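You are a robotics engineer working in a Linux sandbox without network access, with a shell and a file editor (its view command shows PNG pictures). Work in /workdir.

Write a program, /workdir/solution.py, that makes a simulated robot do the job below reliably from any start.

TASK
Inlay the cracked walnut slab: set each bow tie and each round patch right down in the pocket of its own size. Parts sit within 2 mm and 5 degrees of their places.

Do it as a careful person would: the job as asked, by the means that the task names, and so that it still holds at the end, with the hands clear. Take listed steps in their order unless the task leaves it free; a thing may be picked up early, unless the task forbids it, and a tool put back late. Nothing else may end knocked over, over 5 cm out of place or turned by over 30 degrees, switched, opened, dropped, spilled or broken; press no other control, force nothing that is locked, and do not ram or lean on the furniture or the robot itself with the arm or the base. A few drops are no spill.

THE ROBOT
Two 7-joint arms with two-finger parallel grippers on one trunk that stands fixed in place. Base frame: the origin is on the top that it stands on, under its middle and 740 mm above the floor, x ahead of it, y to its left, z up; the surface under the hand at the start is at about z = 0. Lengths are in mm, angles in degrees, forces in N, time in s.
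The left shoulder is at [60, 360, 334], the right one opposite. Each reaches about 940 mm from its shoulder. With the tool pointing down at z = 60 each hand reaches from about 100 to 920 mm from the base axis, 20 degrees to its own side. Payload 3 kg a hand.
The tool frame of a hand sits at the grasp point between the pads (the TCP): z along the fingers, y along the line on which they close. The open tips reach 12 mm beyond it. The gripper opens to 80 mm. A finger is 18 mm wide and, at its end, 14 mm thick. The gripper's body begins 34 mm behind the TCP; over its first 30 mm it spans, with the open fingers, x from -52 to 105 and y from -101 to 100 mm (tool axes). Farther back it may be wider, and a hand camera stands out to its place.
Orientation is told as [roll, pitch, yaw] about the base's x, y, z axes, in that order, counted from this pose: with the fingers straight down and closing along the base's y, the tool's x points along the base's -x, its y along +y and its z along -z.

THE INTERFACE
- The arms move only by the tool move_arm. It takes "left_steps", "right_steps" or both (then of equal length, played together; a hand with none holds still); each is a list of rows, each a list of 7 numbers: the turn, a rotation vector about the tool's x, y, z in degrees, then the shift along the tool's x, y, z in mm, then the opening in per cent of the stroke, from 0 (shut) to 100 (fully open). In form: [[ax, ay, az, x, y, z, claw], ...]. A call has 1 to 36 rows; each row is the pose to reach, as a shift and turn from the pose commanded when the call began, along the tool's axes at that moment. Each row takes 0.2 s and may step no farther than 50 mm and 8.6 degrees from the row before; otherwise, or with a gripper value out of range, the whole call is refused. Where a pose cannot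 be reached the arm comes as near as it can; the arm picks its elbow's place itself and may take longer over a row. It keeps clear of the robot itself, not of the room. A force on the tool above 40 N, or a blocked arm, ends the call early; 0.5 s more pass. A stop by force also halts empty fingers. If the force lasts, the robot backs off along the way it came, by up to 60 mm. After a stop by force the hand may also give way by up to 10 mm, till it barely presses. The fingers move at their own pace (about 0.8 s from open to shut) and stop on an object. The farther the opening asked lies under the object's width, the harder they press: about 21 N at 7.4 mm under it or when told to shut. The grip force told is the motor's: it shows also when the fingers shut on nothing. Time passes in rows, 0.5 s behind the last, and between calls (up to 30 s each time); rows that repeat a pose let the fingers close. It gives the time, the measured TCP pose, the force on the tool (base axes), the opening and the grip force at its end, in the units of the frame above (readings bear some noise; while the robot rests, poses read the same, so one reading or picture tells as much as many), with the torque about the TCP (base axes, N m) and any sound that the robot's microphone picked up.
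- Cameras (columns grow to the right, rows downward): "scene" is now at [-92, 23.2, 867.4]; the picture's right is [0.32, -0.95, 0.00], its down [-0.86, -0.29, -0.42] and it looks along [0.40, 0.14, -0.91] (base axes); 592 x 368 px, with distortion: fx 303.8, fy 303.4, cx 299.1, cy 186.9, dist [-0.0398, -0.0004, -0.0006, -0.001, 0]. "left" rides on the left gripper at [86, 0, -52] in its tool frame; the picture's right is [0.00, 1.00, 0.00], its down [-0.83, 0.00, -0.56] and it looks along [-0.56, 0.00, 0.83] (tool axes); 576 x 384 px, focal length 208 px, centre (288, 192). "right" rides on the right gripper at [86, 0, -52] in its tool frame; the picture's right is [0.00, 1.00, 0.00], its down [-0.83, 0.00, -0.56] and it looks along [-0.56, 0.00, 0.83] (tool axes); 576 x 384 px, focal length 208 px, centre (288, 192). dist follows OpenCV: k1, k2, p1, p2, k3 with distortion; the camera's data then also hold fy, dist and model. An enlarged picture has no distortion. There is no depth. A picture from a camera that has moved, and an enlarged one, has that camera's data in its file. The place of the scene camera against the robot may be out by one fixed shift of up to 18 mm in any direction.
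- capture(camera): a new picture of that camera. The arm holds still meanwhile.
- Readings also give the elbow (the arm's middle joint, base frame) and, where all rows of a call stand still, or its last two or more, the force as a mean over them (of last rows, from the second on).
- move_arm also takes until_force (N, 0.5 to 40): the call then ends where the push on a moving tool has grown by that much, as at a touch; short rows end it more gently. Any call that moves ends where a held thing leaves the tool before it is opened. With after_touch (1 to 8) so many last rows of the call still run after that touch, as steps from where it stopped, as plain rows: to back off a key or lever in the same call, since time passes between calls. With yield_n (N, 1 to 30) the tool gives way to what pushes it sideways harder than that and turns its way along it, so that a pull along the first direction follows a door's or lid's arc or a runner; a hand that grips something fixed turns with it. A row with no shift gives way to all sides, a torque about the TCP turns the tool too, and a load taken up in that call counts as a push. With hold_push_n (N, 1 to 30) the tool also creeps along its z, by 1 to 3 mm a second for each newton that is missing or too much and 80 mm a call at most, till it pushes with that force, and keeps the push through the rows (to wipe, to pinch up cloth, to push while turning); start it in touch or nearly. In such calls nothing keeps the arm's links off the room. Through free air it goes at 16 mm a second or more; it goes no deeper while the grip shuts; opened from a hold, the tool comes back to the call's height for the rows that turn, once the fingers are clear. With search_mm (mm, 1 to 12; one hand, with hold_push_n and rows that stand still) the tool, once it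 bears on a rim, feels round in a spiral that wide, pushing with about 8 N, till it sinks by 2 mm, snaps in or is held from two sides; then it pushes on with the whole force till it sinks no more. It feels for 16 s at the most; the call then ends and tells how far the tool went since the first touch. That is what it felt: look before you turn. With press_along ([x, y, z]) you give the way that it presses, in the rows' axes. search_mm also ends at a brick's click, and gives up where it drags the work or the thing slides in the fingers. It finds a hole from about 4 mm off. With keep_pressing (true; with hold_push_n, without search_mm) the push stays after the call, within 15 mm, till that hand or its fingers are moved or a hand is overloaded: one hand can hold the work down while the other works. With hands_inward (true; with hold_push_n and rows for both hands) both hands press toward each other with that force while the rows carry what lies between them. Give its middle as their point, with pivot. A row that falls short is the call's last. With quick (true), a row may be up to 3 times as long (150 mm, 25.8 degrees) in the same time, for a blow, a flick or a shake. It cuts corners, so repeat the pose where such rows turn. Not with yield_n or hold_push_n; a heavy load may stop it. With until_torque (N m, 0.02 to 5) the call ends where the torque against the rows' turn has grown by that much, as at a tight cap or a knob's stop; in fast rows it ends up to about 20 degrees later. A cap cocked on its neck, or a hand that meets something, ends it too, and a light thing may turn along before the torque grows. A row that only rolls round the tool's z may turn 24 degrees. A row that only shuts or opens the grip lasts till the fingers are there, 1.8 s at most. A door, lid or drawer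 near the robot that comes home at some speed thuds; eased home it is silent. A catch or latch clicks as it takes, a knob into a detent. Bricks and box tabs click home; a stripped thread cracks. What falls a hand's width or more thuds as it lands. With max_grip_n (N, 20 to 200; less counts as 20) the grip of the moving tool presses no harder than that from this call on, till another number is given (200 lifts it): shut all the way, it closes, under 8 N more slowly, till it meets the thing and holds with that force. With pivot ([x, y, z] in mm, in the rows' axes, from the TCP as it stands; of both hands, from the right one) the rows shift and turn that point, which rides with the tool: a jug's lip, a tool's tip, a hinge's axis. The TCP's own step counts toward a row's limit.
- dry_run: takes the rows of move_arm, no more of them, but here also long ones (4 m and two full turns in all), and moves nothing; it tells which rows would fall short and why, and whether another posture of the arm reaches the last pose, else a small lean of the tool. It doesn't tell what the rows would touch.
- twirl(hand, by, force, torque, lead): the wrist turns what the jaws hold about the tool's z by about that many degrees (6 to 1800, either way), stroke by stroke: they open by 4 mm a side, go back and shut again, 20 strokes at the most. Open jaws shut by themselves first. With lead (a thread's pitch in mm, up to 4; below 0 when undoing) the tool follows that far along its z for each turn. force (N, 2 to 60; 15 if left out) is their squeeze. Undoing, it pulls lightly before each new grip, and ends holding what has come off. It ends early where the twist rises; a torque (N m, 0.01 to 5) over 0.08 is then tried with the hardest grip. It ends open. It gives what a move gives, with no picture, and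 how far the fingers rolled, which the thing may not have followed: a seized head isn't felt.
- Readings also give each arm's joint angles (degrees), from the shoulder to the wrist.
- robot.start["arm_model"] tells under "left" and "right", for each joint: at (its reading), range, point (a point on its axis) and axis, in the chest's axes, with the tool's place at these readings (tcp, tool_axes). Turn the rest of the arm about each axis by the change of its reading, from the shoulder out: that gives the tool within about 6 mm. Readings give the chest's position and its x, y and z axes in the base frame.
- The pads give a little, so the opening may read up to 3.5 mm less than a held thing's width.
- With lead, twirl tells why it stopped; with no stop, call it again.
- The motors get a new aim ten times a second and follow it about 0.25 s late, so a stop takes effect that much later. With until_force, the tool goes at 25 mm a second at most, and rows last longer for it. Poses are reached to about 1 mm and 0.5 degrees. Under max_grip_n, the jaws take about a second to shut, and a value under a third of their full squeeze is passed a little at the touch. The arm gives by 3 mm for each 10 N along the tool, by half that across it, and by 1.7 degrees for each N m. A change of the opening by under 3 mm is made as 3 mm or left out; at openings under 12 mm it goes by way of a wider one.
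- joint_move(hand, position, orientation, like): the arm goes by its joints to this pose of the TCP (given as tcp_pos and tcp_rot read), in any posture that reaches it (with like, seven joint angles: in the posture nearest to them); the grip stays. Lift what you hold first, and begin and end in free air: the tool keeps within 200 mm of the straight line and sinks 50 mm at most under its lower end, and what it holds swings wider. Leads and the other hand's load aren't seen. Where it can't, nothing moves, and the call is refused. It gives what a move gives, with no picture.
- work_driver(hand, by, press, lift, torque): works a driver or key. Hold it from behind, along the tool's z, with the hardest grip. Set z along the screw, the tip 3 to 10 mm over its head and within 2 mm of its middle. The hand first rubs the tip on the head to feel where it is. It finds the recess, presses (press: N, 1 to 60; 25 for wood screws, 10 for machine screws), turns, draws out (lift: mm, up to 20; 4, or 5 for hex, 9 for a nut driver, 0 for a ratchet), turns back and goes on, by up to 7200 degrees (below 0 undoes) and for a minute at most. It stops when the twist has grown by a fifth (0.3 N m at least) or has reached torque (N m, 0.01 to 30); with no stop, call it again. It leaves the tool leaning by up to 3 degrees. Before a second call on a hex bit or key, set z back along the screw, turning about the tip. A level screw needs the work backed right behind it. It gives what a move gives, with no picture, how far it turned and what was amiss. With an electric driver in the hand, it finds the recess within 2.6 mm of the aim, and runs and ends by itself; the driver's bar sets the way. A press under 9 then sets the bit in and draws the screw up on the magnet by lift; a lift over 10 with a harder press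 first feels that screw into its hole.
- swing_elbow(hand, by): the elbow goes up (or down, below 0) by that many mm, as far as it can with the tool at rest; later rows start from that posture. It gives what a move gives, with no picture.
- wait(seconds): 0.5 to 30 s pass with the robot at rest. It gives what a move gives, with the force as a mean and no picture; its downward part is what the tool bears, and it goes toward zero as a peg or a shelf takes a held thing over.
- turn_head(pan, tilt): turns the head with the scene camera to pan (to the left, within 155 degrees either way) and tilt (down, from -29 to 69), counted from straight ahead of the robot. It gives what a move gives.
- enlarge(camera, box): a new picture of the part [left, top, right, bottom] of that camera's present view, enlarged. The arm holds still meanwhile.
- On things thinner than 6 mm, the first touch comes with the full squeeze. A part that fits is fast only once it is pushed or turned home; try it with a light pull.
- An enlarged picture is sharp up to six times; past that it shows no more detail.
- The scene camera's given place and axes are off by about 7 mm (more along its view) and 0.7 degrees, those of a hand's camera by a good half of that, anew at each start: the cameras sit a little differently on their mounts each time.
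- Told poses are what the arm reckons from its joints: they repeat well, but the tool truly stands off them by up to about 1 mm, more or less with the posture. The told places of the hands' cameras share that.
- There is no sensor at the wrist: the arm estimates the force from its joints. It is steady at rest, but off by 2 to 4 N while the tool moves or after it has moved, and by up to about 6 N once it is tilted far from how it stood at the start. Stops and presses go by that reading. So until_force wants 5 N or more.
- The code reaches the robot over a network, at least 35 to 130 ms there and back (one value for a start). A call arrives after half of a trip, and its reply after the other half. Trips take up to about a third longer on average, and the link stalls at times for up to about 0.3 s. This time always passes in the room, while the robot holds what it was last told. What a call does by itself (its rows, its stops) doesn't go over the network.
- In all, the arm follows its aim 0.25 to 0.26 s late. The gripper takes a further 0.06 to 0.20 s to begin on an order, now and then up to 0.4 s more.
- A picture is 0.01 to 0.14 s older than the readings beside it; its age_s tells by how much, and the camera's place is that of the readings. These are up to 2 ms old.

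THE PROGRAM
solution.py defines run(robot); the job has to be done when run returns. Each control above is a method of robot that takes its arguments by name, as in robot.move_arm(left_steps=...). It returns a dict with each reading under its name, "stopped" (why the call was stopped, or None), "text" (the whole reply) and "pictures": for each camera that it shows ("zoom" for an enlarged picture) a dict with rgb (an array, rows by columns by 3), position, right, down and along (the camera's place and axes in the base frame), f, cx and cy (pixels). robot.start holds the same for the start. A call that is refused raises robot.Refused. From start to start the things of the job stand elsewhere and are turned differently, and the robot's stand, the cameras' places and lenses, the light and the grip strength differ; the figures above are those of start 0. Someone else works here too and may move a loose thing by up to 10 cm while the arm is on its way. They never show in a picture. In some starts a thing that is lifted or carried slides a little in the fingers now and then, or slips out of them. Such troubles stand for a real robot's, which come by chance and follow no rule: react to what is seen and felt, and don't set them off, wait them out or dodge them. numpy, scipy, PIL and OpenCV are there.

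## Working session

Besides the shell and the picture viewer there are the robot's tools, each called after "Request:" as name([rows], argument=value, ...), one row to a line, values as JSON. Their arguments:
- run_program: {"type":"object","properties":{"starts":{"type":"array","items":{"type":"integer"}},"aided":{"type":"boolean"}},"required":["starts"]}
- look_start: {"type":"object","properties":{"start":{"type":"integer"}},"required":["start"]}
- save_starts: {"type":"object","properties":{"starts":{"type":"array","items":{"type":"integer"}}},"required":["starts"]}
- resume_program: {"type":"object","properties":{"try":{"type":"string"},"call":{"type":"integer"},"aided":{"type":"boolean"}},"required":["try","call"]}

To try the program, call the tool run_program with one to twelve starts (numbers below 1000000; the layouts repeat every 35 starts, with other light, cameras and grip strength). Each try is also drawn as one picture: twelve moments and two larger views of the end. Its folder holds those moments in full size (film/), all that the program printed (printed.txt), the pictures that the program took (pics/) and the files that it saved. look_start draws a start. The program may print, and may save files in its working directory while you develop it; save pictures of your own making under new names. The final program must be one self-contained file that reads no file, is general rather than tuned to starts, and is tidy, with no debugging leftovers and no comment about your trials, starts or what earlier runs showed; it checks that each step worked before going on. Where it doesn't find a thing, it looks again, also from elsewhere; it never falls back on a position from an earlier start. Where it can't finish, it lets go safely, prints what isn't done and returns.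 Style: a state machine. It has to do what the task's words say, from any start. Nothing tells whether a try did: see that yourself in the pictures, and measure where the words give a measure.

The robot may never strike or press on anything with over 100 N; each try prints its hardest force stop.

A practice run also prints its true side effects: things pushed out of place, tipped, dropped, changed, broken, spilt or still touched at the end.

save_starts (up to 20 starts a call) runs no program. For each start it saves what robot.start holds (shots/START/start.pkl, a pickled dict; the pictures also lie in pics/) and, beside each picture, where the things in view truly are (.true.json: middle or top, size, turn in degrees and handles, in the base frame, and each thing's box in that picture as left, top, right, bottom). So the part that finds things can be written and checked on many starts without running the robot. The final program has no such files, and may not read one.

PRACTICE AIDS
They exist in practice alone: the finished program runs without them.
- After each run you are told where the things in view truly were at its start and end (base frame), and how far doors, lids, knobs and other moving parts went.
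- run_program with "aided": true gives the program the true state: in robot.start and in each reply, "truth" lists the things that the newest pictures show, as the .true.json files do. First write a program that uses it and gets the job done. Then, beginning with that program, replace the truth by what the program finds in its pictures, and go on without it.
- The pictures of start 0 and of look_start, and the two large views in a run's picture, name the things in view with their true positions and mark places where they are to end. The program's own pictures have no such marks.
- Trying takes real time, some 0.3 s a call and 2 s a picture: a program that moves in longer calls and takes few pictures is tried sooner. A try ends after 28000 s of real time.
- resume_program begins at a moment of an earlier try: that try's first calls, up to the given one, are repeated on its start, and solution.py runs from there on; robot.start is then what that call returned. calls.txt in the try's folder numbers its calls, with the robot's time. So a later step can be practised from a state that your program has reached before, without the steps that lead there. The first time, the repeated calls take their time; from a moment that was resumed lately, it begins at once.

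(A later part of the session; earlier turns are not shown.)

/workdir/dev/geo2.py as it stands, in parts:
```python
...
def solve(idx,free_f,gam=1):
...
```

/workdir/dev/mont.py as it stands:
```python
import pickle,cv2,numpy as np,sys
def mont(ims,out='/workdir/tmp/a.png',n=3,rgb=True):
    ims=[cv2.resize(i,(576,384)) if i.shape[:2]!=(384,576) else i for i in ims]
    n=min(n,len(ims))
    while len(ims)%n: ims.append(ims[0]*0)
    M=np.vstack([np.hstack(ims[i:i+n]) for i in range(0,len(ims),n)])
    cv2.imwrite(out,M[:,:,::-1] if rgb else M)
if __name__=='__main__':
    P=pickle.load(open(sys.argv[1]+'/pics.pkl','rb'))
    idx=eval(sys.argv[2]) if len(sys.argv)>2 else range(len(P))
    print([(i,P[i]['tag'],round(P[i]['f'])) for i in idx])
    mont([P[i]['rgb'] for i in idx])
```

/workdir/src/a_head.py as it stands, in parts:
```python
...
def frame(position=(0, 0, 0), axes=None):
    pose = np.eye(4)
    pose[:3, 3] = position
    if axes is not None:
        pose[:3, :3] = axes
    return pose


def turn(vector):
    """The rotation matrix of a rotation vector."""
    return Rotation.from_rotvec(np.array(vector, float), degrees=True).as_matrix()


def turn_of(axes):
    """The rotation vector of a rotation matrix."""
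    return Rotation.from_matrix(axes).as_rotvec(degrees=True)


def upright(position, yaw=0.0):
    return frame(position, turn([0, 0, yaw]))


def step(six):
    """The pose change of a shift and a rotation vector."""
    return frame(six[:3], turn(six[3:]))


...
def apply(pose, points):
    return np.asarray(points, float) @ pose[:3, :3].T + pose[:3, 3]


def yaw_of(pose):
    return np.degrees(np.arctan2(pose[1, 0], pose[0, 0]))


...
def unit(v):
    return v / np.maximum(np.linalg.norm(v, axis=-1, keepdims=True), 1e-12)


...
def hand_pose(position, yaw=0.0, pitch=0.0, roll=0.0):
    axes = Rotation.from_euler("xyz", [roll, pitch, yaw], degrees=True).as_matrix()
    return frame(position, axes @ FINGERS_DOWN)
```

```bash
cd /workdir; cat > src/b_vision.py <<'EOF'
# ------------------------------------------------------------------ shapes

def rim(kind, inset):
    """The outline of a kind, drawn in by an inset, as convex polygons."""
    form, size = kind
    if form == "round":
        a = np.linspace(0, 2 * np.pi, 72, endpoint=False)
        return [np.c_[np.cos(a), np.sin(a)] * (size / 2 - inset)]
    slope = TIE_END - TIE_WAIST
    end, waist = size / 2 - inset, TIE_WAIST * size / 2 - inset * np.hypot(1, slope)
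    wide = waist + slope * end
    half = np.array([[0, -waist], [end, -wide], [end, wide], [0, waist]])
    return [half, -half]


def layers(kind, levels):
    """Convex pieces made of outlines at (height, inset) levels."""
    rings = [[np.c_[p, np.full(len(p), z)] for p in rim(kind, inset)] for z, inset in levels]
    return [np.vstack(piece) for piece in zip(*rings)]


@lru_cache(None)
def part_shape(kind):
    h = THICK / 2
    return layers(kind, [(-h, CHAMFER), (CHAMFER - h, 0), (h - CHAMFER, 0), (h, CHAMFER)])


@lru_cache(None)
def pocket_shape(kind):
    return layers(kind, [(0, -POCKET_PLAY)])


def half_size(kind):
    form, size = kind
    return np.array([size, size * TIE_END if form == "tie" else size, THICK]) / 2


def corners(half):
    return np.array([[x, y, z] for x in (-1, 1) for y in (-1, 1) for z in (-1, 1)]) * half


@dataclass(eq=False)
class Box:
    pose: np.ndarray
    half: np.ndarray

    def distance(self, points):
        out = np.abs(apply(inv(self.pose), points)) - self.half
        return np.linalg.norm(np.maximum(out, 0), axis=-1) + np.minimum(out.max(-1), 0)

    def blocks(self, eye, points):
        """Whether the box lies between an eye and each point."""
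        local = inv(self.pose)
        start = apply(local, eye)
        way = apply(local, points) - start + 1e-9
        a, b = (-self.half - start) / way, (self.half - start) / way
        enter, leave = np.minimum(a, b).max(-1), np.maximum(a, b).min(-1)
        return (enter < leave) & (enter < 1) & (leave > 0)


def hand_boxes(tool, width):
    """What hides things from a hand's own camera: its fingers and its body."""
    boxes = [Box(tool @ frame([0, 0, -64]), np.array([24, 105, 31]))]
    for s in (-1, 1):
        boxes.append(Box(tool @ frame([0, s * (width / 2 + 9), 0]), np.array([11, 8.5, 14])))
        boxes.append(Box(tool @ frame([0, s * (width / 2 + 19), -22]), np.array([13, 15, 13])))
    return boxes


# ------------------------------------------------------------------ pictures

class View:
    """A picture, the pose of its camera, and the things known to stand in its way."""

    def __init__(self, picture, mount, cast, blockers):
        axes = np.stack([picture[k] for k in ("right", "down", "along")], 1)
        self.told = frame(picture["position"], Rotation.from_matrix(axes).as_matrix())
        self.pose = self.told @ mount
        self.f = picture["f"]
        self.centre = np.array([picture["cx"], picture["cy"]]) - 0.5
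        self.rgb = picture["rgb"].astype(np.float32)
        self.size = np.array(self.rgb.shape[1::-1])
        self.blockers = list(blockers)
        log = np.log(cv2.GaussianBlur(self.rgb, (0, 0), 0.8) + 4)
        self.hue = -np.diff(log, axis=-1) - np.float32(cast)  # log red/green, log green/blue
        self.light = log[..., 1]

    def project(self, points, pose=None):
        local = apply(inv(self.pose if pose is None else pose), points)
        return local[..., :2] / np.maximum(local[..., 2:], 1e-3) * self.f + self.centre

    def pixels_per_mm(self, point):
        return self.f / max(apply(inv(self.pose), point)[2], 1.0)

    def sees(self, points, border=3):
        uv = self.project(points)
        seen = ((uv >= border) & (uv < self.size - border)).all(-1)
        for box in self.blockers:
            seen &= ~box.blocks(self.pose[:3, 3], points)
        return seen

    def sample(self, image, points):
        uv = self.project(points).astype(np.float32)
        return cv2.remap(np.float32(image), uv[..., 0], uv[..., 1], cv2.INTER_LINEAR)

    def stuff(self, form):
        """How much each pixel looks like maple (for a tie) or red wood (for a round)."""
        red, yellow = self.hue[..., 0], self.hue[..., 1]
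        if form == "round":
            return ramp(red - 0.5 * np.maximum(yellow, 0), 0.19, 0.27)
        return (ramp(yellow, 0.05, 0.11) * ramp(red, -0.07, -0.03)
                * ramp(0.68 * yellow - red, -0.02, 0.02))

    def hollow(self, near):
        """How much each pixel looks like the dark of a pocket, in the wood near a point."""
        ring = np.array(near) + [[45 * np.cos(a), 45 * np.sin(a), 0] for a in range(44)]
        span = int(np.clip(45 * self.pixels_per_mm(near), 9, 250)) | 1
        wood = cv2.morphologyEx(self.light, cv2.MORPH_CLOSE, np.ones((span, span), np.uint8))
        ring = ring[self.sees(ring)]
        if len(ring):
            wood = np.minimum(wood, np.median(self.sample(self.light, ring[None])) + 0.15)
        return ramp(wood - self.light, 0.35, 0.65)


def ramp(x, low, high):
    return np.clip((x - low) / (high - low), 0, 1)


def grid(low, high, z):
    """A level grid of points, 1 mm apart, with x along its columns."""
    x, y = np.meshgrid(np.arange(low[0], high[0]), np.arange(low[1], high[1]))
    return np.stack([x, y, np.full(x.shape, z)], -1).astype(float)


def visible(view, points):
    """Which points of a grid a view shows."""
    coarse = view.sees(points[::4, ::4]).astype(np.uint8)
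    return cv2.resize(coarse, points.shape[1::-1], interpolation=cv2.INTER_NEAREST) > 0


@lru_cache(None)
def stencil(kind, yaw):
    """Weights that give 1 on an outline of this kind with nothing round it."""
    half = kind[1] // 2 + 12

    def drawn(inset):
        image = np.zeros((2 * half + 1,) * 2, np.uint8)
        for polygon in rim(kind, inset):
            points = polygon @ turn([0, 0, yaw])[:2, :2].T + half
            cv2.fillConvexPoly(image, np.int32(np.round(points * 16)), 1, shift=4)
        return image.astype(np.float32)
    inside, around = drawn(1.0), drawn(-4.0) - drawn(-1.0)
    return inside / inside.sum() - around / around.sum()


def find_outlines(plan, low, kinds, least):
    """The outlines of these kinds in a top view, best first: (kind, [x, y], yaw, score)."""
    count, _, boxes, _ = cv2.connectedComponentsWithStats(np.uint8(plan > 0.5))
    marks = np.zeros(plan.shape, np.uint8)
    for x, y, w, h, area in boxes[1:]:
        if area > 100:
            marks[max(y - 6, 0):y + h + 6, max(x - 6, 0):x + w + 6] = 1
    count, _, boxes, _ = cv2.connectedComponentsWithStats(marks)
    found = []
    for x, y, w, h, _ in boxes[1:]:
        patch = np.float32(plan[y:y + h, x:x + w])
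        tries = [(k, yaw) for k in kinds if k[1] < np.hypot(w, h)
                 for yaw in (range(-90, 90, 5) if k[0] == "tie" else [0])]
        best, which = np.zeros(patch.shape, np.float32), np.zeros(patch.shape, int)
        for i, (kind, yaw) in enumerate(tries):
            score = cv2.filter2D(patch, -1, stencil(kind, yaw), borderType=cv2.BORDER_CONSTANT)
            which[score > best] = i
            best = np.maximum(best, score)
        while best.max() > least:
            row, column = np.unravel_index(best.argmax(), best.shape)
            kind, yaw = tries[which[row, column]]
            found.append((kind, np.array(low) + [x + column, y + row], yaw, float(best.max())))
            box = corners(half_size(kind) + 6)[::2, :2] @ turn([0, 0, yaw])[:2, :2].T
            cv2.fillConvexPoly(best, cv2.convexHull(np.int32(box + [column, row])), 0)
    return sorted(found, key=lambda f: -f[3])


def silhouette(view, pieces, pose):
    """Points (in the shape's frame) round a shape's outline in a view, and outward normals."""
    hulls = []
    for piece in pieces:
        uv = view.project(apply(pose, piece))
        order = cv2.convexHull(np.float32(uv), returnPoints=False).ravel()
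        order = np.append(order, order[0])
        hulls.append((piece[order], uv[order]))
    points, normals = [], []
    for i, (solid, flat) in enumerate(hulls):
        sides = np.diff(flat, axis=0)
        length = np.linalg.norm(sides, axis=1) + 1e-9
        ends = np.cumsum(length)
        stations = (np.arange(90) + 0.5) / 90 * ends[-1]
        k = np.searchsorted(ends, stations)
        share = 1 - (ends[k] - stations) / length[k]
        point = solid[k] + share[:, None] * (solid[k + 1] - solid[k])
        uv = view.project(apply(pose, point))
        normal = unit(sides[k] @ [[0, -1], [1, 0]])
        normal *= np.sign(((uv - flat.mean(0)) * normal).sum(1))[:, None]
        for _, other in hulls[:i] + hulls[i + 1:]:
            free = [cv2.pointPolygonTest(np.float32(other), tuple(p), True) < -2 for p in uv]
            point, normal, uv = point[free], normal[free], uv[free]
        points.append(point)
        normals.append(normal)
    return np.vstack(points), np.vstack(normals)


def find_edges(view, mask, uv, normals, reach, sharp):
    """How far along each normal the mask ends (pixels), and whether it clearly does."""
    steps = np.arange(-reach - 6, reach + 6.1, 0.5)
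    lines = np.float32(uv[:, None] + normals[:, None] * steps[:, None])

    def along(image):
        return cv2.remap(image, lines[..., 0], lines[..., 1], cv2.INTER_LINEAR,
                         borderMode=cv2.BORDER_REPLICATE)
    fall = -gaussian_filter1d(along(np.float32(mask)), 3.0, axis=1, order=1) * 7.5
    fall[:, np.abs(steps) > reach] = 0
    at = (fall * (1 - 0.4 * np.abs(steps) / reach)).argmax(1)
    rows = np.arange(len(uv))
    clear = fall[rows, at] > 0.3
    if not sharp:
        return steps[at], clear
    change = np.linalg.norm(gaussian_filter1d(along(view.rgb), 1.6, axis=1, order=1), axis=-1)
    at = np.where(np.abs(steps - steps[at, None]) <= 2, change, 0).argmax(1).clip(1, len(steps) - 2)
    a, b, c = (change[rows, at + d] for d in (-1, 0, 1))
    peak = (b >= a) & (b >= c)
    return steps[at] + 0.25 * (c - a) / np.maximum(2 * b - a - c, 1e-6) * peak, clear & peak


@dataclass
class Fit:
    pose: np.ndarray
    scale: float
    seen: float   # the share of the outline that is in view
    agree: float  # the share of that which lies on an edge


def fit_shape(view, mask, pieces, guess, slack, reach=4.0, stretch=1e-4):
    """Fit a shape's outline to the edges of a mask.

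    slack holds the expected errors of the guess along and about its own axes, stretch
    that of the size; reach is how far off (mm) the edges may lie at first.
    """
    sigma = np.append(np.maximum(slack, 1e-3), stretch)
    x = np.zeros(7)
    per_mm = view.pixels_per_mm(guess[:3, 3])

    def image_of(x, points):
        return view.project(apply(guess @ step(x[:6]), points * (1 + x[6])))
    for share in (1, 1, 0.6, 0.35, 0.2, 0, 0):
        pose = guess @ step(x[:6])
        points, normals = silhouette(view, pieces, pose)
        seen = view.sees(apply(pose, points))
        if seen.sum() < 12:
            return Fit(pose, 1.0, 0.0, 0.0)
        points, normals = points[seen], normals[seen]
        span = max(share * reach * per_mm, 3.0)
        uv = image_of(x, points)
        off, clear = find_edges(view, mask, uv, normals, span, sharp=share == 0)
        edge = (uv * normals).sum(1) + off
        slope = np.stack([((image_of(x + d, points) - uv) * normals).sum(1) / 1e-3
                          for d in np.eye(7) * 1e-3], 1)
        noise = max(0.3 * share * span, 0.6)
        for _ in range(6):
            miss = edge - (image_of(x, points) * normals).sum(1)
            weight = clear / (1 + (miss / noise) ** 2) ** 2 / (1 + share * 3) ** 2
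            normal = slope.T @ (slope * weight[:, None]) + np.diag(sigma ** -2.0)
            x = x + np.linalg.solve(normal, slope.T @ (weight * miss) - x / sigma ** 2)
    good = clear & (np.abs(miss) < max(1.0, 0.25 * per_mm))
    return Fit(guess @ step(x[:6]), 1 + x[6], seen.mean(), good.mean())


EOF
cat > dev/v0.py <<'EOF'
import pickle,time,sys,glob
sys.path.insert(0,'/workdir/dev')
for f in sorted(glob.glob('/workdir/src/[a-e]_*.py')): exec(compile(open(f).read(),f,'exec'))
from mont import mont
def draw(im,view,pieces,pose,c=(0,255,0)):
    pts,_=silhouette(view,pieces,pose); X=apply(pose,pts); s=view.sees(X)
    for u,k in zip(view.project(X),s): cv2.circle(im,tuple(int(round(v)) for v in u),0 if k else 1,c if k else (255,0,255),-1)
def mkview(p,mount=np.eye(4),cast=(0,0)):
    h=p['cam']; r=p['read']; T=hand_pose(r[h+'_tcp_pos'],*r[h+'_tcp_rot'][::-1])
    v=View(p,mount,cast,hand_boxes(T,r[h+'_width'])); v.tool=T; return v
EOF
cat > dev/v1.py <<'EOF'
exec(open('/workdir/dev/v0.py').read())
P=pickle.load(open('/workdir/runs/008_start4/pics.pkl','rb'))
M=step(np.array([-5.05,.1,8.9,-.44,.1,-.22])); ims=[]
v=mkview(P[5],M); cast=np.median(v.hue.reshape(-1,2),0); print(cast)
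K=('tie',96)
for i in (5,6,7,8,9,11,12,13):
    v=mkview(P[i],M,cast); m=v.stuff('tie'); t=time.time()
    if i<=8:
        f=fit_shape(v,m,part_shape(K),upright([313,-355,10.5],-84),[3,3,.01,.01,.01,3],stretch=.02)
    else:
        f=fit_shape(v,m,part_shape(K),v.tool@frame([0,0,12.5],FINGERS_DOWN),[3,1,2,1,5,1])
    H=inv(v.tool)@f.pose@frame(axes=FINGERS_DOWN)
    print(i,f.pose[:3,3].round(2),round(yaw_of(f.pose),2),'s',round(f.scale,4),round(f.seen,2),round(f.agree,2),'hand',H[:3,3].round(2),turn_of(H[:3,:3]).round(2),round(time.time()-t,2))
    im=P[i]['rgb'].copy(); draw(im,v,part_shape(K),f.pose)
    if i>=11:
        v.blockers.append(Box(f.pose,half_size(K)+1.5)); g=upright([350,155,39],4); h=v.hollow(g[:3,3])
        f=fit_shape(v,h,pocket_shape(K),g,[3,3,.7,.01,.01,3]); print('   pocket',f.pose[:3,3].round(2),round(yaw_of(f.pose),2),f.seen,f.agree); draw(im,v,pocket_shape(K),f.pose,(255,255,0))
    else: h=m*0
    if i in (6,7,9,12):
        ims+= [im,np.uint8(255*np.stack([v.stuff('round'),m,h],-1))]
mont(ims,n=4)
EOF
python3 dev/v1.py
```

```text
[0.04437852 0.0489887 ]
5 [ 313.83 -356.08   10.5 ] -83.97 s 1.0054 1.0 0.93 hand [-25.83  -9.77 112.32] [-0.12 -1.4   1.47] 0.01
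6 [ 313.69 -355.93   10.5 ] -83.98 s 1.0079 0.82 0.91 hand [-1.650e+00 -3.000e-02  3.989e+01] [ 0.1  -0.3  -0.13] 0.01
7 [ 313.73 -355.86   10.5 ] -83.98 s 1.0079 1.0 0.81 hand [-0.32  0.19 12.  ] [-0.    0.3  -0.02] 0.01
8 [ 314.07 -355.98   10.5 ] -83.99 s 1.0094 0.66 0.94 hand [-0.49  0.62 12.1 ] [-0.    0.3  -0.01] 0.01
9 [ 312.88 -354.62   75.62] -84.13 s 1.0 0.66 0.98 hand [ 0.46  0.54 11.58] [-0.12  0.32  0.03] 0.01
11 [370.86 149.88  83.23] -0.01 s 1.0 0.54 0.97 hand [ 0.12 -0.89 14.88] [-0.06  0.09  0.11] 0.01
   pocket [354.78 156.77  39.86] 4.08 0.3782051282051282 1.0
12 [370.31 148.88  55.08] -0.05 s 1.0 0.54 0.96 hand [-0.61 -0.54 14.22] [ 0.01  0.06 -0.05] 0.01
   pocket [354.9  156.93  39.83] 4.03 0.2802547770700637 1.0
13 [400.33 149.92  55.49] -0.05 s 1.0 0.54 0.97 hand [-0.56 -0.61 14.51] [ 0.01 -0.04  0.05] 0.01
   pocket [354.   157.23  39.23] 4.01 0.29375 0.7021276595744681
```

View /workdir/tmp/a.png

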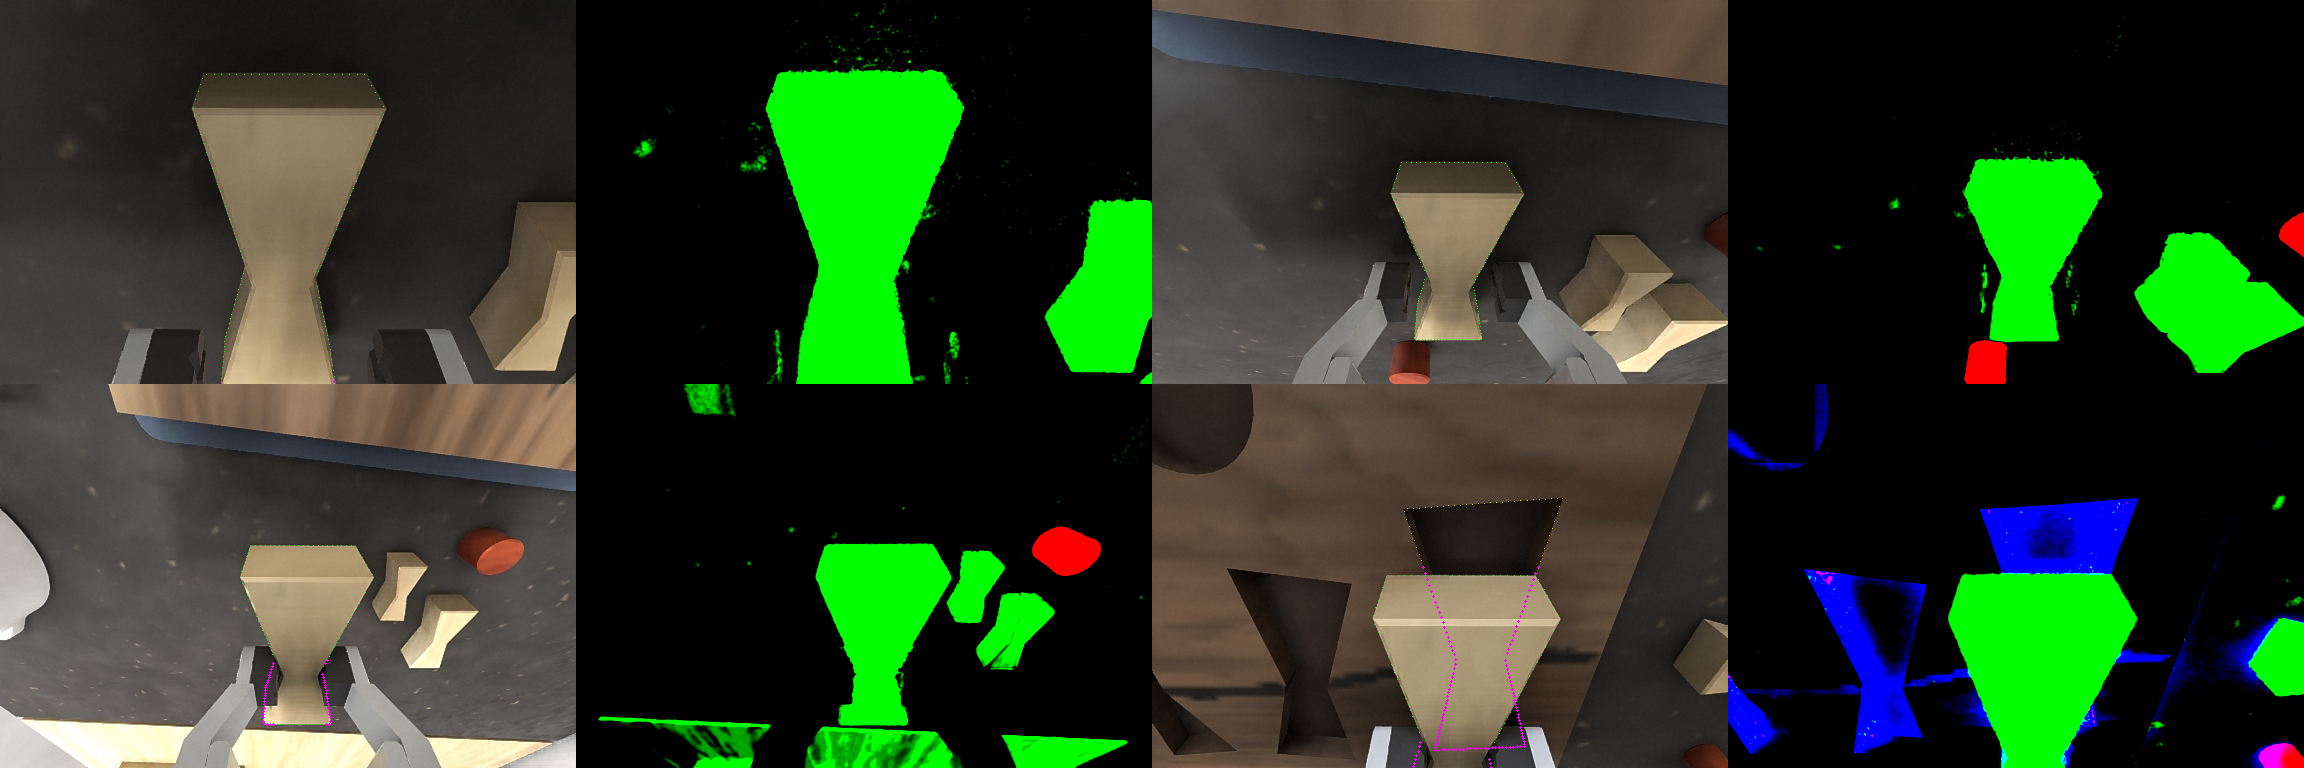

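```bash
cd /workdir && ls -la . src dev runs | head -100 && cat src/a_head.py
```

```text
.:
total 44
drwxr-xr-x  9 agent agent 4096 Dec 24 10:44 .
drwxr-xr-x 22 root  root  4096 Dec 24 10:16 ..
drwxr-xr-x  2 agent agent 4096 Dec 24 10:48 dev
drwxr-xr-x  2 agent agent 4096 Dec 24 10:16 pics
drwxr-xr-x 22 agent agent 4096 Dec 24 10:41 runs
drwxr-xr-x 37 agent agent 4096 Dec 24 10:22 shots
-rw-r--r--  1 agent agent 3097 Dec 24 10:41 solution.py
drwxr-xr-x  2 agent agent 4096 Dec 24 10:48 src
drwxr-xr-x  3 agent agent 4096 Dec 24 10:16 start0
drwxr-xr-x  2 agent agent 4096 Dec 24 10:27 tmp

dev:
total 60
drwxr-xr-x 2 agent agent 4096 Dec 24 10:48 .
drwxr-xr-x 9 agent agent 4096 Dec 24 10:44 ..
-rw-r--r-- 1 agent agent 2172 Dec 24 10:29 base.py
-rw-r--r-- 1 agent agent 1288 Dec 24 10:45 c1.py
-rw-r--r-- 1 agent agent 1461 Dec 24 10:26 e1.py
-rw-r--r-- 1 agent agent  651 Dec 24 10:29 e2.py
-rw-r--r-- 1 agent agent 1977 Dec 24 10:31 e3.py
-rw-r--r-- 1 agent agent 1873 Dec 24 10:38 e4.py
-rw-r--r-- 1 agent agent  925 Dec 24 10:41 e5.py
-rw-r--r-- 1 agent agent 1446 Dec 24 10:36 geo1.py
-rw-r--r-- 1 agent agent 3095 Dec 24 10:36 geo2.py
-rw-r--r-- 1 agent agent 1921 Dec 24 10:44 k1.py
-rw-r--r-- 1 agent agent  588 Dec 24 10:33 mont.py
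-rw-r--r-- 1 agent agent  618 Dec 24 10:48 v0.py
-rw-r--r-- 1 agent agent 1269 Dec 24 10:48 v1.py

runs:
total 88
drwxr-xr-x 22 agent agent 4096 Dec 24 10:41 .
drwxr-xr-x  9 agent agent 4096 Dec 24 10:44 ..
drwxr-xr-x  3 agent agent 4096 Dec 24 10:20 002_start1
drwxr-xr-x  4 agent agent 4096 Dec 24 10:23 004_start0
drwxr-xr-x  4 agent agent 4096 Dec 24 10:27 005_start13
drwxr-xr-x  4 agent agent 4096 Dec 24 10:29 006_start0
drwxr-xr-x  4 agent agent 4096 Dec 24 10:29 006_start13
drwxr-xr-x  4 agent agent 4096 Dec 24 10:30 007_start11
drwxr-xr-x  4 agent agent 4096 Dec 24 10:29 007_start15
drwxr-xr-x  4 agent agent 4096 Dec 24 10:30 007_start18
drwxr-xr-x  4 agent agent 4096 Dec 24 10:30 007_start19
drwxr-xr-x  4 agent agent 4096 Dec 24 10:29 007_start2
drwxr-xr-x  4 agent agent 4096 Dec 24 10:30 007_start23
drwxr-xr-x  4 agent agent 4096 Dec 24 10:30 007_start24
drwxr-xr-x  4 agent agent 4096 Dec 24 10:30 007_start29
drwxr-xr-x  4 agent agent 4096 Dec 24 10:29 007_start3
drwxr-xr-x  4 agent agent 4096 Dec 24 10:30 007_start30
drwxr-xr-x  4 agent agent 4096 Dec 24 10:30 007_start34
drwxr-xr-x  4 agent agent 4096 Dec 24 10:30 007_start6
drwxr-xr-x  4 agent agent 4096 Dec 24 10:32 008_start4
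drwxr-xr-x  4 agent agent 4096 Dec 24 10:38 009_start4
drwxr-xr-x  4 agent agent 4096 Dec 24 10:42 010_start4

src:
total 32
drwxr-xr-x 2 agent agent  4096 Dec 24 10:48 .
drwxr-xr-x 9 agent agent  4096 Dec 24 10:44 ..
-rw-r--r-- 1 agent agent  2938 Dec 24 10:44 a_head.py
-rw-r--r-- 1 agent agent 11892 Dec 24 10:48 b_vision.py
-rw-r--r-- 1 agent agent  6280 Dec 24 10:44 c_kin.py
"""Inlay the cracked walnut slab: seat every bow tie and round patch in its pocket.

Lengths are in mm, angles in degrees, forces in N.  Poses are 4 x 4 matrices in
the base frame; a part's own frame sits at its middle, with x along a bow tie.
"""
from dataclasses import dataclass
from functools import lru_cache

import cv2
import numpy as np
from scipy.ndimage import gaussian_filter, gaussian_filter1d, map_coordinates
from scipy.optimize import least_squares
from scipy.spatial.transform import Rotation

# The kit, in the order of the leaflet: (form, length or diameter).
KIT = [("tie", 96), ("tie", 84), ("tie", 72), ("tie", 72), ("tie", 60), ("tie", 60),
       ("tie", 48), ("tie", 48), ("round", 35), ("round", 30), ("round", 25),
       ("round", 20), ("round", 20)]
KINDS = list(dict.fromkeys(KIT))
THICK = 21.0                     # of every part
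CHAMFER = 1.0
TIE_END, TIE_WAIST = 0.38, 0.16  # widths as shares of the length
POCKET_PLAY = 0.15               # on each side
SLAB_TOP = 39.0
SLAB_SIZE = (470.0, 266.0)
LEAFLET_SIZE = (420.0, 193.0, 265.0)
SIDE = {"left": 1, "right": -1}


# ------------------------------------------------------------------ poses

def frame(position=(0, 0, 0), axes=None):
    pose = np.eye(4)
    pose[:3, 3] = position
    if axes is not None:
        pose[:3, :3] = axes
    return pose


def turn(vector):
    """The rotation matrix of a rotation vector."""
    return Rotation.from_rotvec(np.array(vector, float), degrees=True).as_matrix()


def turn_of(axes):
    """The rotation vector of a rotation matrix."""
    return Rotation.from_matrix(axes).as_rotvec(degrees=True)


def upright(position, yaw=0.0):
    return frame(position, turn([0, 0, yaw]))


def step(six):
    """The pose change of a shift and a rotation vector."""
    return frame(six[:3], turn(six[3:]))


def moved(pose, shift):
    return frame(pose[:3, 3] + shift, pose[:3, :3])


def between(a, b, share):
    spin = turn(share * turn_of(a[:3, :3].T @ b[:3, :3]))
    return frame(a[:3, 3] + share * (b[:3, 3] - a[:3, 3]), a[:3, :3] @ spin)


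def apply(pose, points):
    return np.asarray(points, float) @ pose[:3, :3].T + pose[:3, 3]


def yaw_of(pose):
    return np.degrees(np.arctan2(pose[1, 0], pose[0, 0]))


def tilt_of(pose):
    """How far the pose's z stands off the vertical, either way up."""
    return np.degrees(np.arccos(min(1.0, abs(pose[2, 2]))))


def apart(a, b):
    """The level distance between two poses."""
    return np.linalg.norm(a[:2, 3] - b[:2, 3])


def wrap(angle, period=360.0):
    return (angle + period / 2) % period - period / 2


def unit(v):
    return v / np.maximum(np.linalg.norm(v, axis=-1, keepdims=True), 1e-12)


inv = np.linalg.inv
FINGERS_DOWN = np.diag([-1.0, 1.0, -1.0])


def hand_pose(position, yaw=0.0, pitch=0.0, roll=0.0):
    axes = Rotation.from_euler("xyz", [roll, pitch, yaw], degrees=True).as_matrix()
    return frame(position, axes @ FINGERS_DOWN)
```

```bash
cd /workdir && cat src/b_vision.py
```

```text
# ------------------------------------------------------------------ shapes

def rim(kind, inset):
    """The outline of a kind, drawn in by an inset, as convex polygons."""
    form, size = kind
    if form == "round":
        a = np.linspace(0, 2 * np.pi, 72, endpoint=False)
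        return [np.c_[np.cos(a), np.sin(a)] * (size / 2 - inset)]
    slope = TIE_END - TIE_WAIST
    end, waist = size / 2 - inset, TIE_WAIST * size / 2 - inset * np.hypot(1, slope)
    wide = waist + slope * end
    half = np.array([[0, -waist], [end, -wide], [end, wide], [0, waist]])
    return [half, -half]


def layers(kind, levels):
    """Convex pieces made of outlines at (height, inset) levels."""
    rings = [[np.c_[p, np.full(len(p), z)] for p in rim(kind, inset)] for z, inset in levels]
    return [np.vstack(piece) for piece in zip(*rings)]


@lru_cache(None)
def part_shape(kind):
    h = THICK / 2
    return layers(kind, [(-h, CHAMFER), (CHAMFER - h, 0), (h - CHAMFER, 0), (h, CHAMFER)])


@lru_cache(None)
def pocket_shape(kind):
    return layers(kind, [(0, -POCKET_PLAY)])


def half_size(kind):
    form, size = kind
    return np.array([size, size * TIE_END if form == "tie" else size, THICK]) / 2


def corners(half):
    return np.array([[x, y, z] for x in (-1, 1) for y in (-1, 1) for z in (-1, 1)]) * half


@dataclass(eq=False)
class Box:
    pose: np.ndarray
    half: np.ndarray

    def distance(self, points):
        out = np.abs(apply(inv(self.pose), points)) - self.half
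        return np.linalg.norm(np.maximum(out, 0), axis=-1) + np.minimum(out.max(-1), 0)

    def blocks(self, eye, points):
        """Whether the box lies between an eye and each point."""
        local = inv(self.pose)
        start = apply(local, eye)
        way = apply(local, points) - start + 1e-9
        a, b = (-self.half - start) / way, (self.half - start) / way
        enter, leave = np.minimum(a, b).max(-1), np.maximum(a, b).min(-1)
        return (enter < leave) & (enter < 1) & (leave > 0)


def hand_boxes(tool, width):
    """What hides things from a hand's own camera: its fingers and its body."""
    boxes = [Box(tool @ frame([0, 0, -64]), np.array([24, 105, 31]))]
    for s in (-1, 1):
        boxes.append(Box(tool @ frame([0, s * (width / 2 + 9), 0]), np.array([11, 8.5, 14])))
        boxes.append(Box(tool @ frame([0, s * (width / 2 + 19), -22]), np.array([13, 15, 13])))
    return boxes


# ------------------------------------------------------------------ pictures

class View:
    """A picture, the pose of its camera, and the things known to stand in its way."""

    def __init__(self, picture, mount, cast, blockers):
        axes = np.stack([picture[k] for k in ("right", "down", "along")], 1)
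        self.told = frame(picture["position"], Rotation.from_matrix(axes).as_matrix())
        self.pose = self.told @ mount
        self.f = picture["f"]
        self.centre = np.array([picture["cx"], picture["cy"]]) - 0.5
        self.rgb = picture["rgb"].astype(np.float32)
        self.size = np.array(self.rgb.shape[1::-1])
        self.blockers = list(blockers)
        log = np.log(cv2.GaussianBlur(self.rgb, (0, 0), 0.8) + 4)
        self.hue = -np.diff(log, axis=-1) - np.float32(cast)  # log red/green, log green/blue
        self.light = log[..., 1]

    def project(self, points, pose=None):
        local = apply(inv(self.pose if pose is None else pose), points)
        return local[..., :2] / np.maximum(local[..., 2:], 1e-3) * self.f + self.centre

    def pixels_per_mm(self, point):
        return self.f / max(apply(inv(self.pose), point)[2], 1.0)

    def sees(self, points, border=3):
        uv = self.project(points)
        seen = ((uv >= border) & (uv < self.size - border)).all(-1)
        for box in self.blockers:
            seen &= ~box.blocks(self.pose[:3, 3], points)
        return seen

    def sample(self, image, points):
        uv = self.project(points).astype(np.float32)
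        return cv2.remap(np.float32(image), uv[..., 0], uv[..., 1], cv2.INTER_LINEAR)

    def stuff(self, form):
        """How much each pixel looks like maple (for a tie) or red wood (for a round)."""
        red, yellow = self.hue[..., 0], self.hue[..., 1]
        if form == "round":
            return ramp(red - 0.5 * np.maximum(yellow, 0), 0.19, 0.27)
        return (ramp(yellow, 0.05, 0.11) * ramp(red, -0.07, -0.03)
                * ramp(0.68 * yellow - red, -0.02, 0.02))

    def hollow(self, near):
        """How much each pixel looks like the dark of a pocket, in the wood near a point."""
        ring = np.array(near) + [[45 * np.cos(a), 45 * np.sin(a), 0] for a in range(44)]
        span = int(np.clip(45 * self.pixels_per_mm(near), 9, 250)) | 1
        wood = cv2.morphologyEx(self.light, cv2.MORPH_CLOSE, np.ones((span, span), np.uint8))
        ring = ring[self.sees(ring)]
        if len(ring):
            wood = np.minimum(wood, np.median(self.sample(self.light, ring[None])) + 0.15)
        return ramp(wood - self.light, 0.35, 0.65)


def ramp(x, low, high):
    return np.clip((x - low) / (high - low), 0, 1)


def grid(low, high, z):
    """A level grid of points, 1 mm apart, with x along its columns."""
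    x, y = np.meshgrid(np.arange(low[0], high[0]), np.arange(low[1], high[1]))
    return np.stack([x, y, np.full(x.shape, z)], -1).astype(float)


def visible(view, points):
    """Which points of a grid a view shows."""
    coarse = view.sees(points[::4, ::4]).astype(np.uint8)
    return cv2.resize(coarse, points.shape[1::-1], interpolation=cv2.INTER_NEAREST) > 0


@lru_cache(None)
def stencil(kind, yaw):
    """Weights that give 1 on an outline of this kind with nothing round it."""
    half = kind[1] // 2 + 12

    def drawn(inset):
        image = np.zeros((2 * half + 1,) * 2, np.uint8)
        for polygon in rim(kind, inset):
            points = polygon @ turn([0, 0, yaw])[:2, :2].T + half
            cv2.fillConvexPoly(image, np.int32(np.round(points * 16)), 1, shift=4)
        return image.astype(np.float32)
    inside, around = drawn(1.0), drawn(-4.0) - drawn(-1.0)
    return inside / inside.sum() - around / around.sum()


def find_outlines(plan, low, kinds, least):
    """The outlines of these kinds in a top view, best first: (kind, [x, y], yaw, score)."""
    count, _, boxes, _ = cv2.connectedComponentsWithStats(np.uint8(plan > 0.5))
    marks = np.zeros(plan.shape, np.uint8)
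    for x, y, w, h, area in boxes[1:]:
        if area > 100:
            marks[max(y - 6, 0):y + h + 6, max(x - 6, 0):x + w + 6] = 1
    count, _, boxes, _ = cv2.connectedComponentsWithStats(marks)
    found = []
    for x, y, w, h, _ in boxes[1:]:
        patch = np.float32(plan[y:y + h, x:x + w])
        tries = [(k, yaw) for k in kinds if k[1] < np.hypot(w, h)
                 for yaw in (range(-90, 90, 5) if k[0] == "tie" else [0])]
        best, which = np.zeros(patch.shape, np.float32), np.zeros(patch.shape, int)
        for i, (kind, yaw) in enumerate(tries):
            score = cv2.filter2D(patch, -1, stencil(kind, yaw), borderType=cv2.BORDER_CONSTANT)
            which[score > best] = i
            best = np.maximum(best, score)
        while best.max() > least:
            row, column = np.unravel_index(best.argmax(), best.shape)
            kind, yaw = tries[which[row, column]]
            found.append((kind, np.array(low) + [x + column, y + row], yaw, float(best.max())))
            box = corners(half_size(kind) + 6)[::2, :2] @ turn([0, 0, yaw])[:2, :2].T
            cv2.fillConvexPoly(best, cv2.convexHull(np.int32(box + [column, row])), 0)
    return sorted(found, key=lambda f: -f[3])


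def silhouette(view, pieces, pose):
    """Points (in the shape's frame) round a shape's outline in a view, and outward normals."""
    hulls = []
    for piece in pieces:
        uv = view.project(apply(pose, piece))
        order = cv2.convexHull(np.float32(uv), returnPoints=False).ravel()
        order = np.append(order, order[0])
        hulls.append((piece[order], uv[order]))
    points, normals = [], []
    for i, (solid, flat) in enumerate(hulls):
        sides = np.diff(flat, axis=0)
        length = np.linalg.norm(sides, axis=1) + 1e-9
        ends = np.cumsum(length)
        stations = (np.arange(90) + 0.5) / 90 * ends[-1]
        k = np.searchsorted(ends, stations)
        share = 1 - (ends[k] - stations) / length[k]
        point = solid[k] + share[:, None] * (solid[k + 1] - solid[k])
        uv = view.project(apply(pose, point))
        normal = unit(sides[k] @ [[0, -1], [1, 0]])
        normal *= np.sign(((uv - flat.mean(0)) * normal).sum(1))[:, None]
        for _, other in hulls[:i] + hulls[i + 1:]:
            free = [cv2.pointPolygonTest(np.float32(other), tuple(p), True) < -2 for p in uv]
            point, normal, uv = point[free], normal[free], uv[free]
        points.append(point)
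        normals.append(normal)
    return np.vstack(points), np.vstack(normals)


def find_edges(view, mask, uv, normals, reach, sharp):
    """How far along each normal the mask ends (pixels), and whether it clearly does."""
    steps = np.arange(-reach - 6, reach + 6.1, 0.5)
    lines = np.float32(uv[:, None] + normals[:, None] * steps[:, None])

    def along(image):
        return cv2.remap(image, lines[..., 0], lines[..., 1], cv2.INTER_LINEAR,
                         borderMode=cv2.BORDER_REPLICATE)
    fall = -gaussian_filter1d(along(np.float32(mask)), 3.0, axis=1, order=1) * 7.5
    fall[:, np.abs(steps) > reach] = 0
    at = (fall * (1 - 0.4 * np.abs(steps) / reach)).argmax(1)
    rows = np.arange(len(uv))
    clear = fall[rows, at] > 0.3
    if not sharp:
        return steps[at], clear
    change = np.linalg.norm(gaussian_filter1d(along(view.rgb), 1.6, axis=1, order=1), axis=-1)
    at = np.where(np.abs(steps - steps[at, None]) <= 2, change, 0).argmax(1).clip(1, len(steps) - 2)
    a, b, c = (change[rows, at + d] for d in (-1, 0, 1))
    peak = (b >= a) & (b >= c)
    return steps[at] + 0.25 * (c - a) / np.maximum(2 * b - a - c, 1e-6) * peak, clear & peak


@dataclass
class Fit:
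    pose: np.ndarray
    scale: float
    seen: float   # the share of the outline that is in view
    agree: float  # the share of that which lies on an edge


def fit_shape(view, mask, pieces, guess, slack, reach=4.0, stretch=1e-4):
    """Fit a shape's outline to the edges of a mask.

    slack holds the expected errors of the guess along and about its own axes, stretch
    that of the size; reach is how far off (mm) the edges may lie at first.
    """
    sigma = np.append(np.maximum(slack, 1e-3), stretch)
    x = np.zeros(7)
    per_mm = view.pixels_per_mm(guess[:3, 3])

    def image_of(x, points):
        return view.project(apply(guess @ step(x[:6]), points * (1 + x[6])))
    for share in (1, 1, 0.6, 0.35, 0.2, 0, 0):
        pose = guess @ step(x[:6])
        points, normals = silhouette(view, pieces, pose)
        seen = view.sees(apply(pose, points))
        if seen.sum() < 12:
            return Fit(pose, 1.0, 0.0, 0.0)
        points, normals = points[seen], normals[seen]
        span = max(share * reach * per_mm, 3.0)
        uv = image_of(x, points)
        off, clear = find_edges(view, mask, uv, normals, span, sharp=share == 0)
        edge = (uv * normals).sum(1) + off
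        slope = np.stack([((image_of(x + d, points) - uv) * normals).sum(1) / 1e-3
                          for d in np.eye(7) * 1e-3], 1)
        noise = max(0.3 * share * span, 0.6)
        for _ in range(6):
            miss = edge - (image_of(x, points) * normals).sum(1)
            weight = clear / (1 + (miss / noise) ** 2) ** 2 / (1 + share * 3) ** 2
            normal = slope.T @ (slope * weight[:, None]) + np.diag(sigma ** -2.0)
            x = x + np.linalg.solve(normal, slope.T @ (weight * miss) - x / sigma ** 2)
    good = clear & (np.abs(miss) < max(1.0, 0.25 * per_mm))
    return Fit(guess @ step(x[:6]), 1 + x[6], seen.mean(), good.mean())
```

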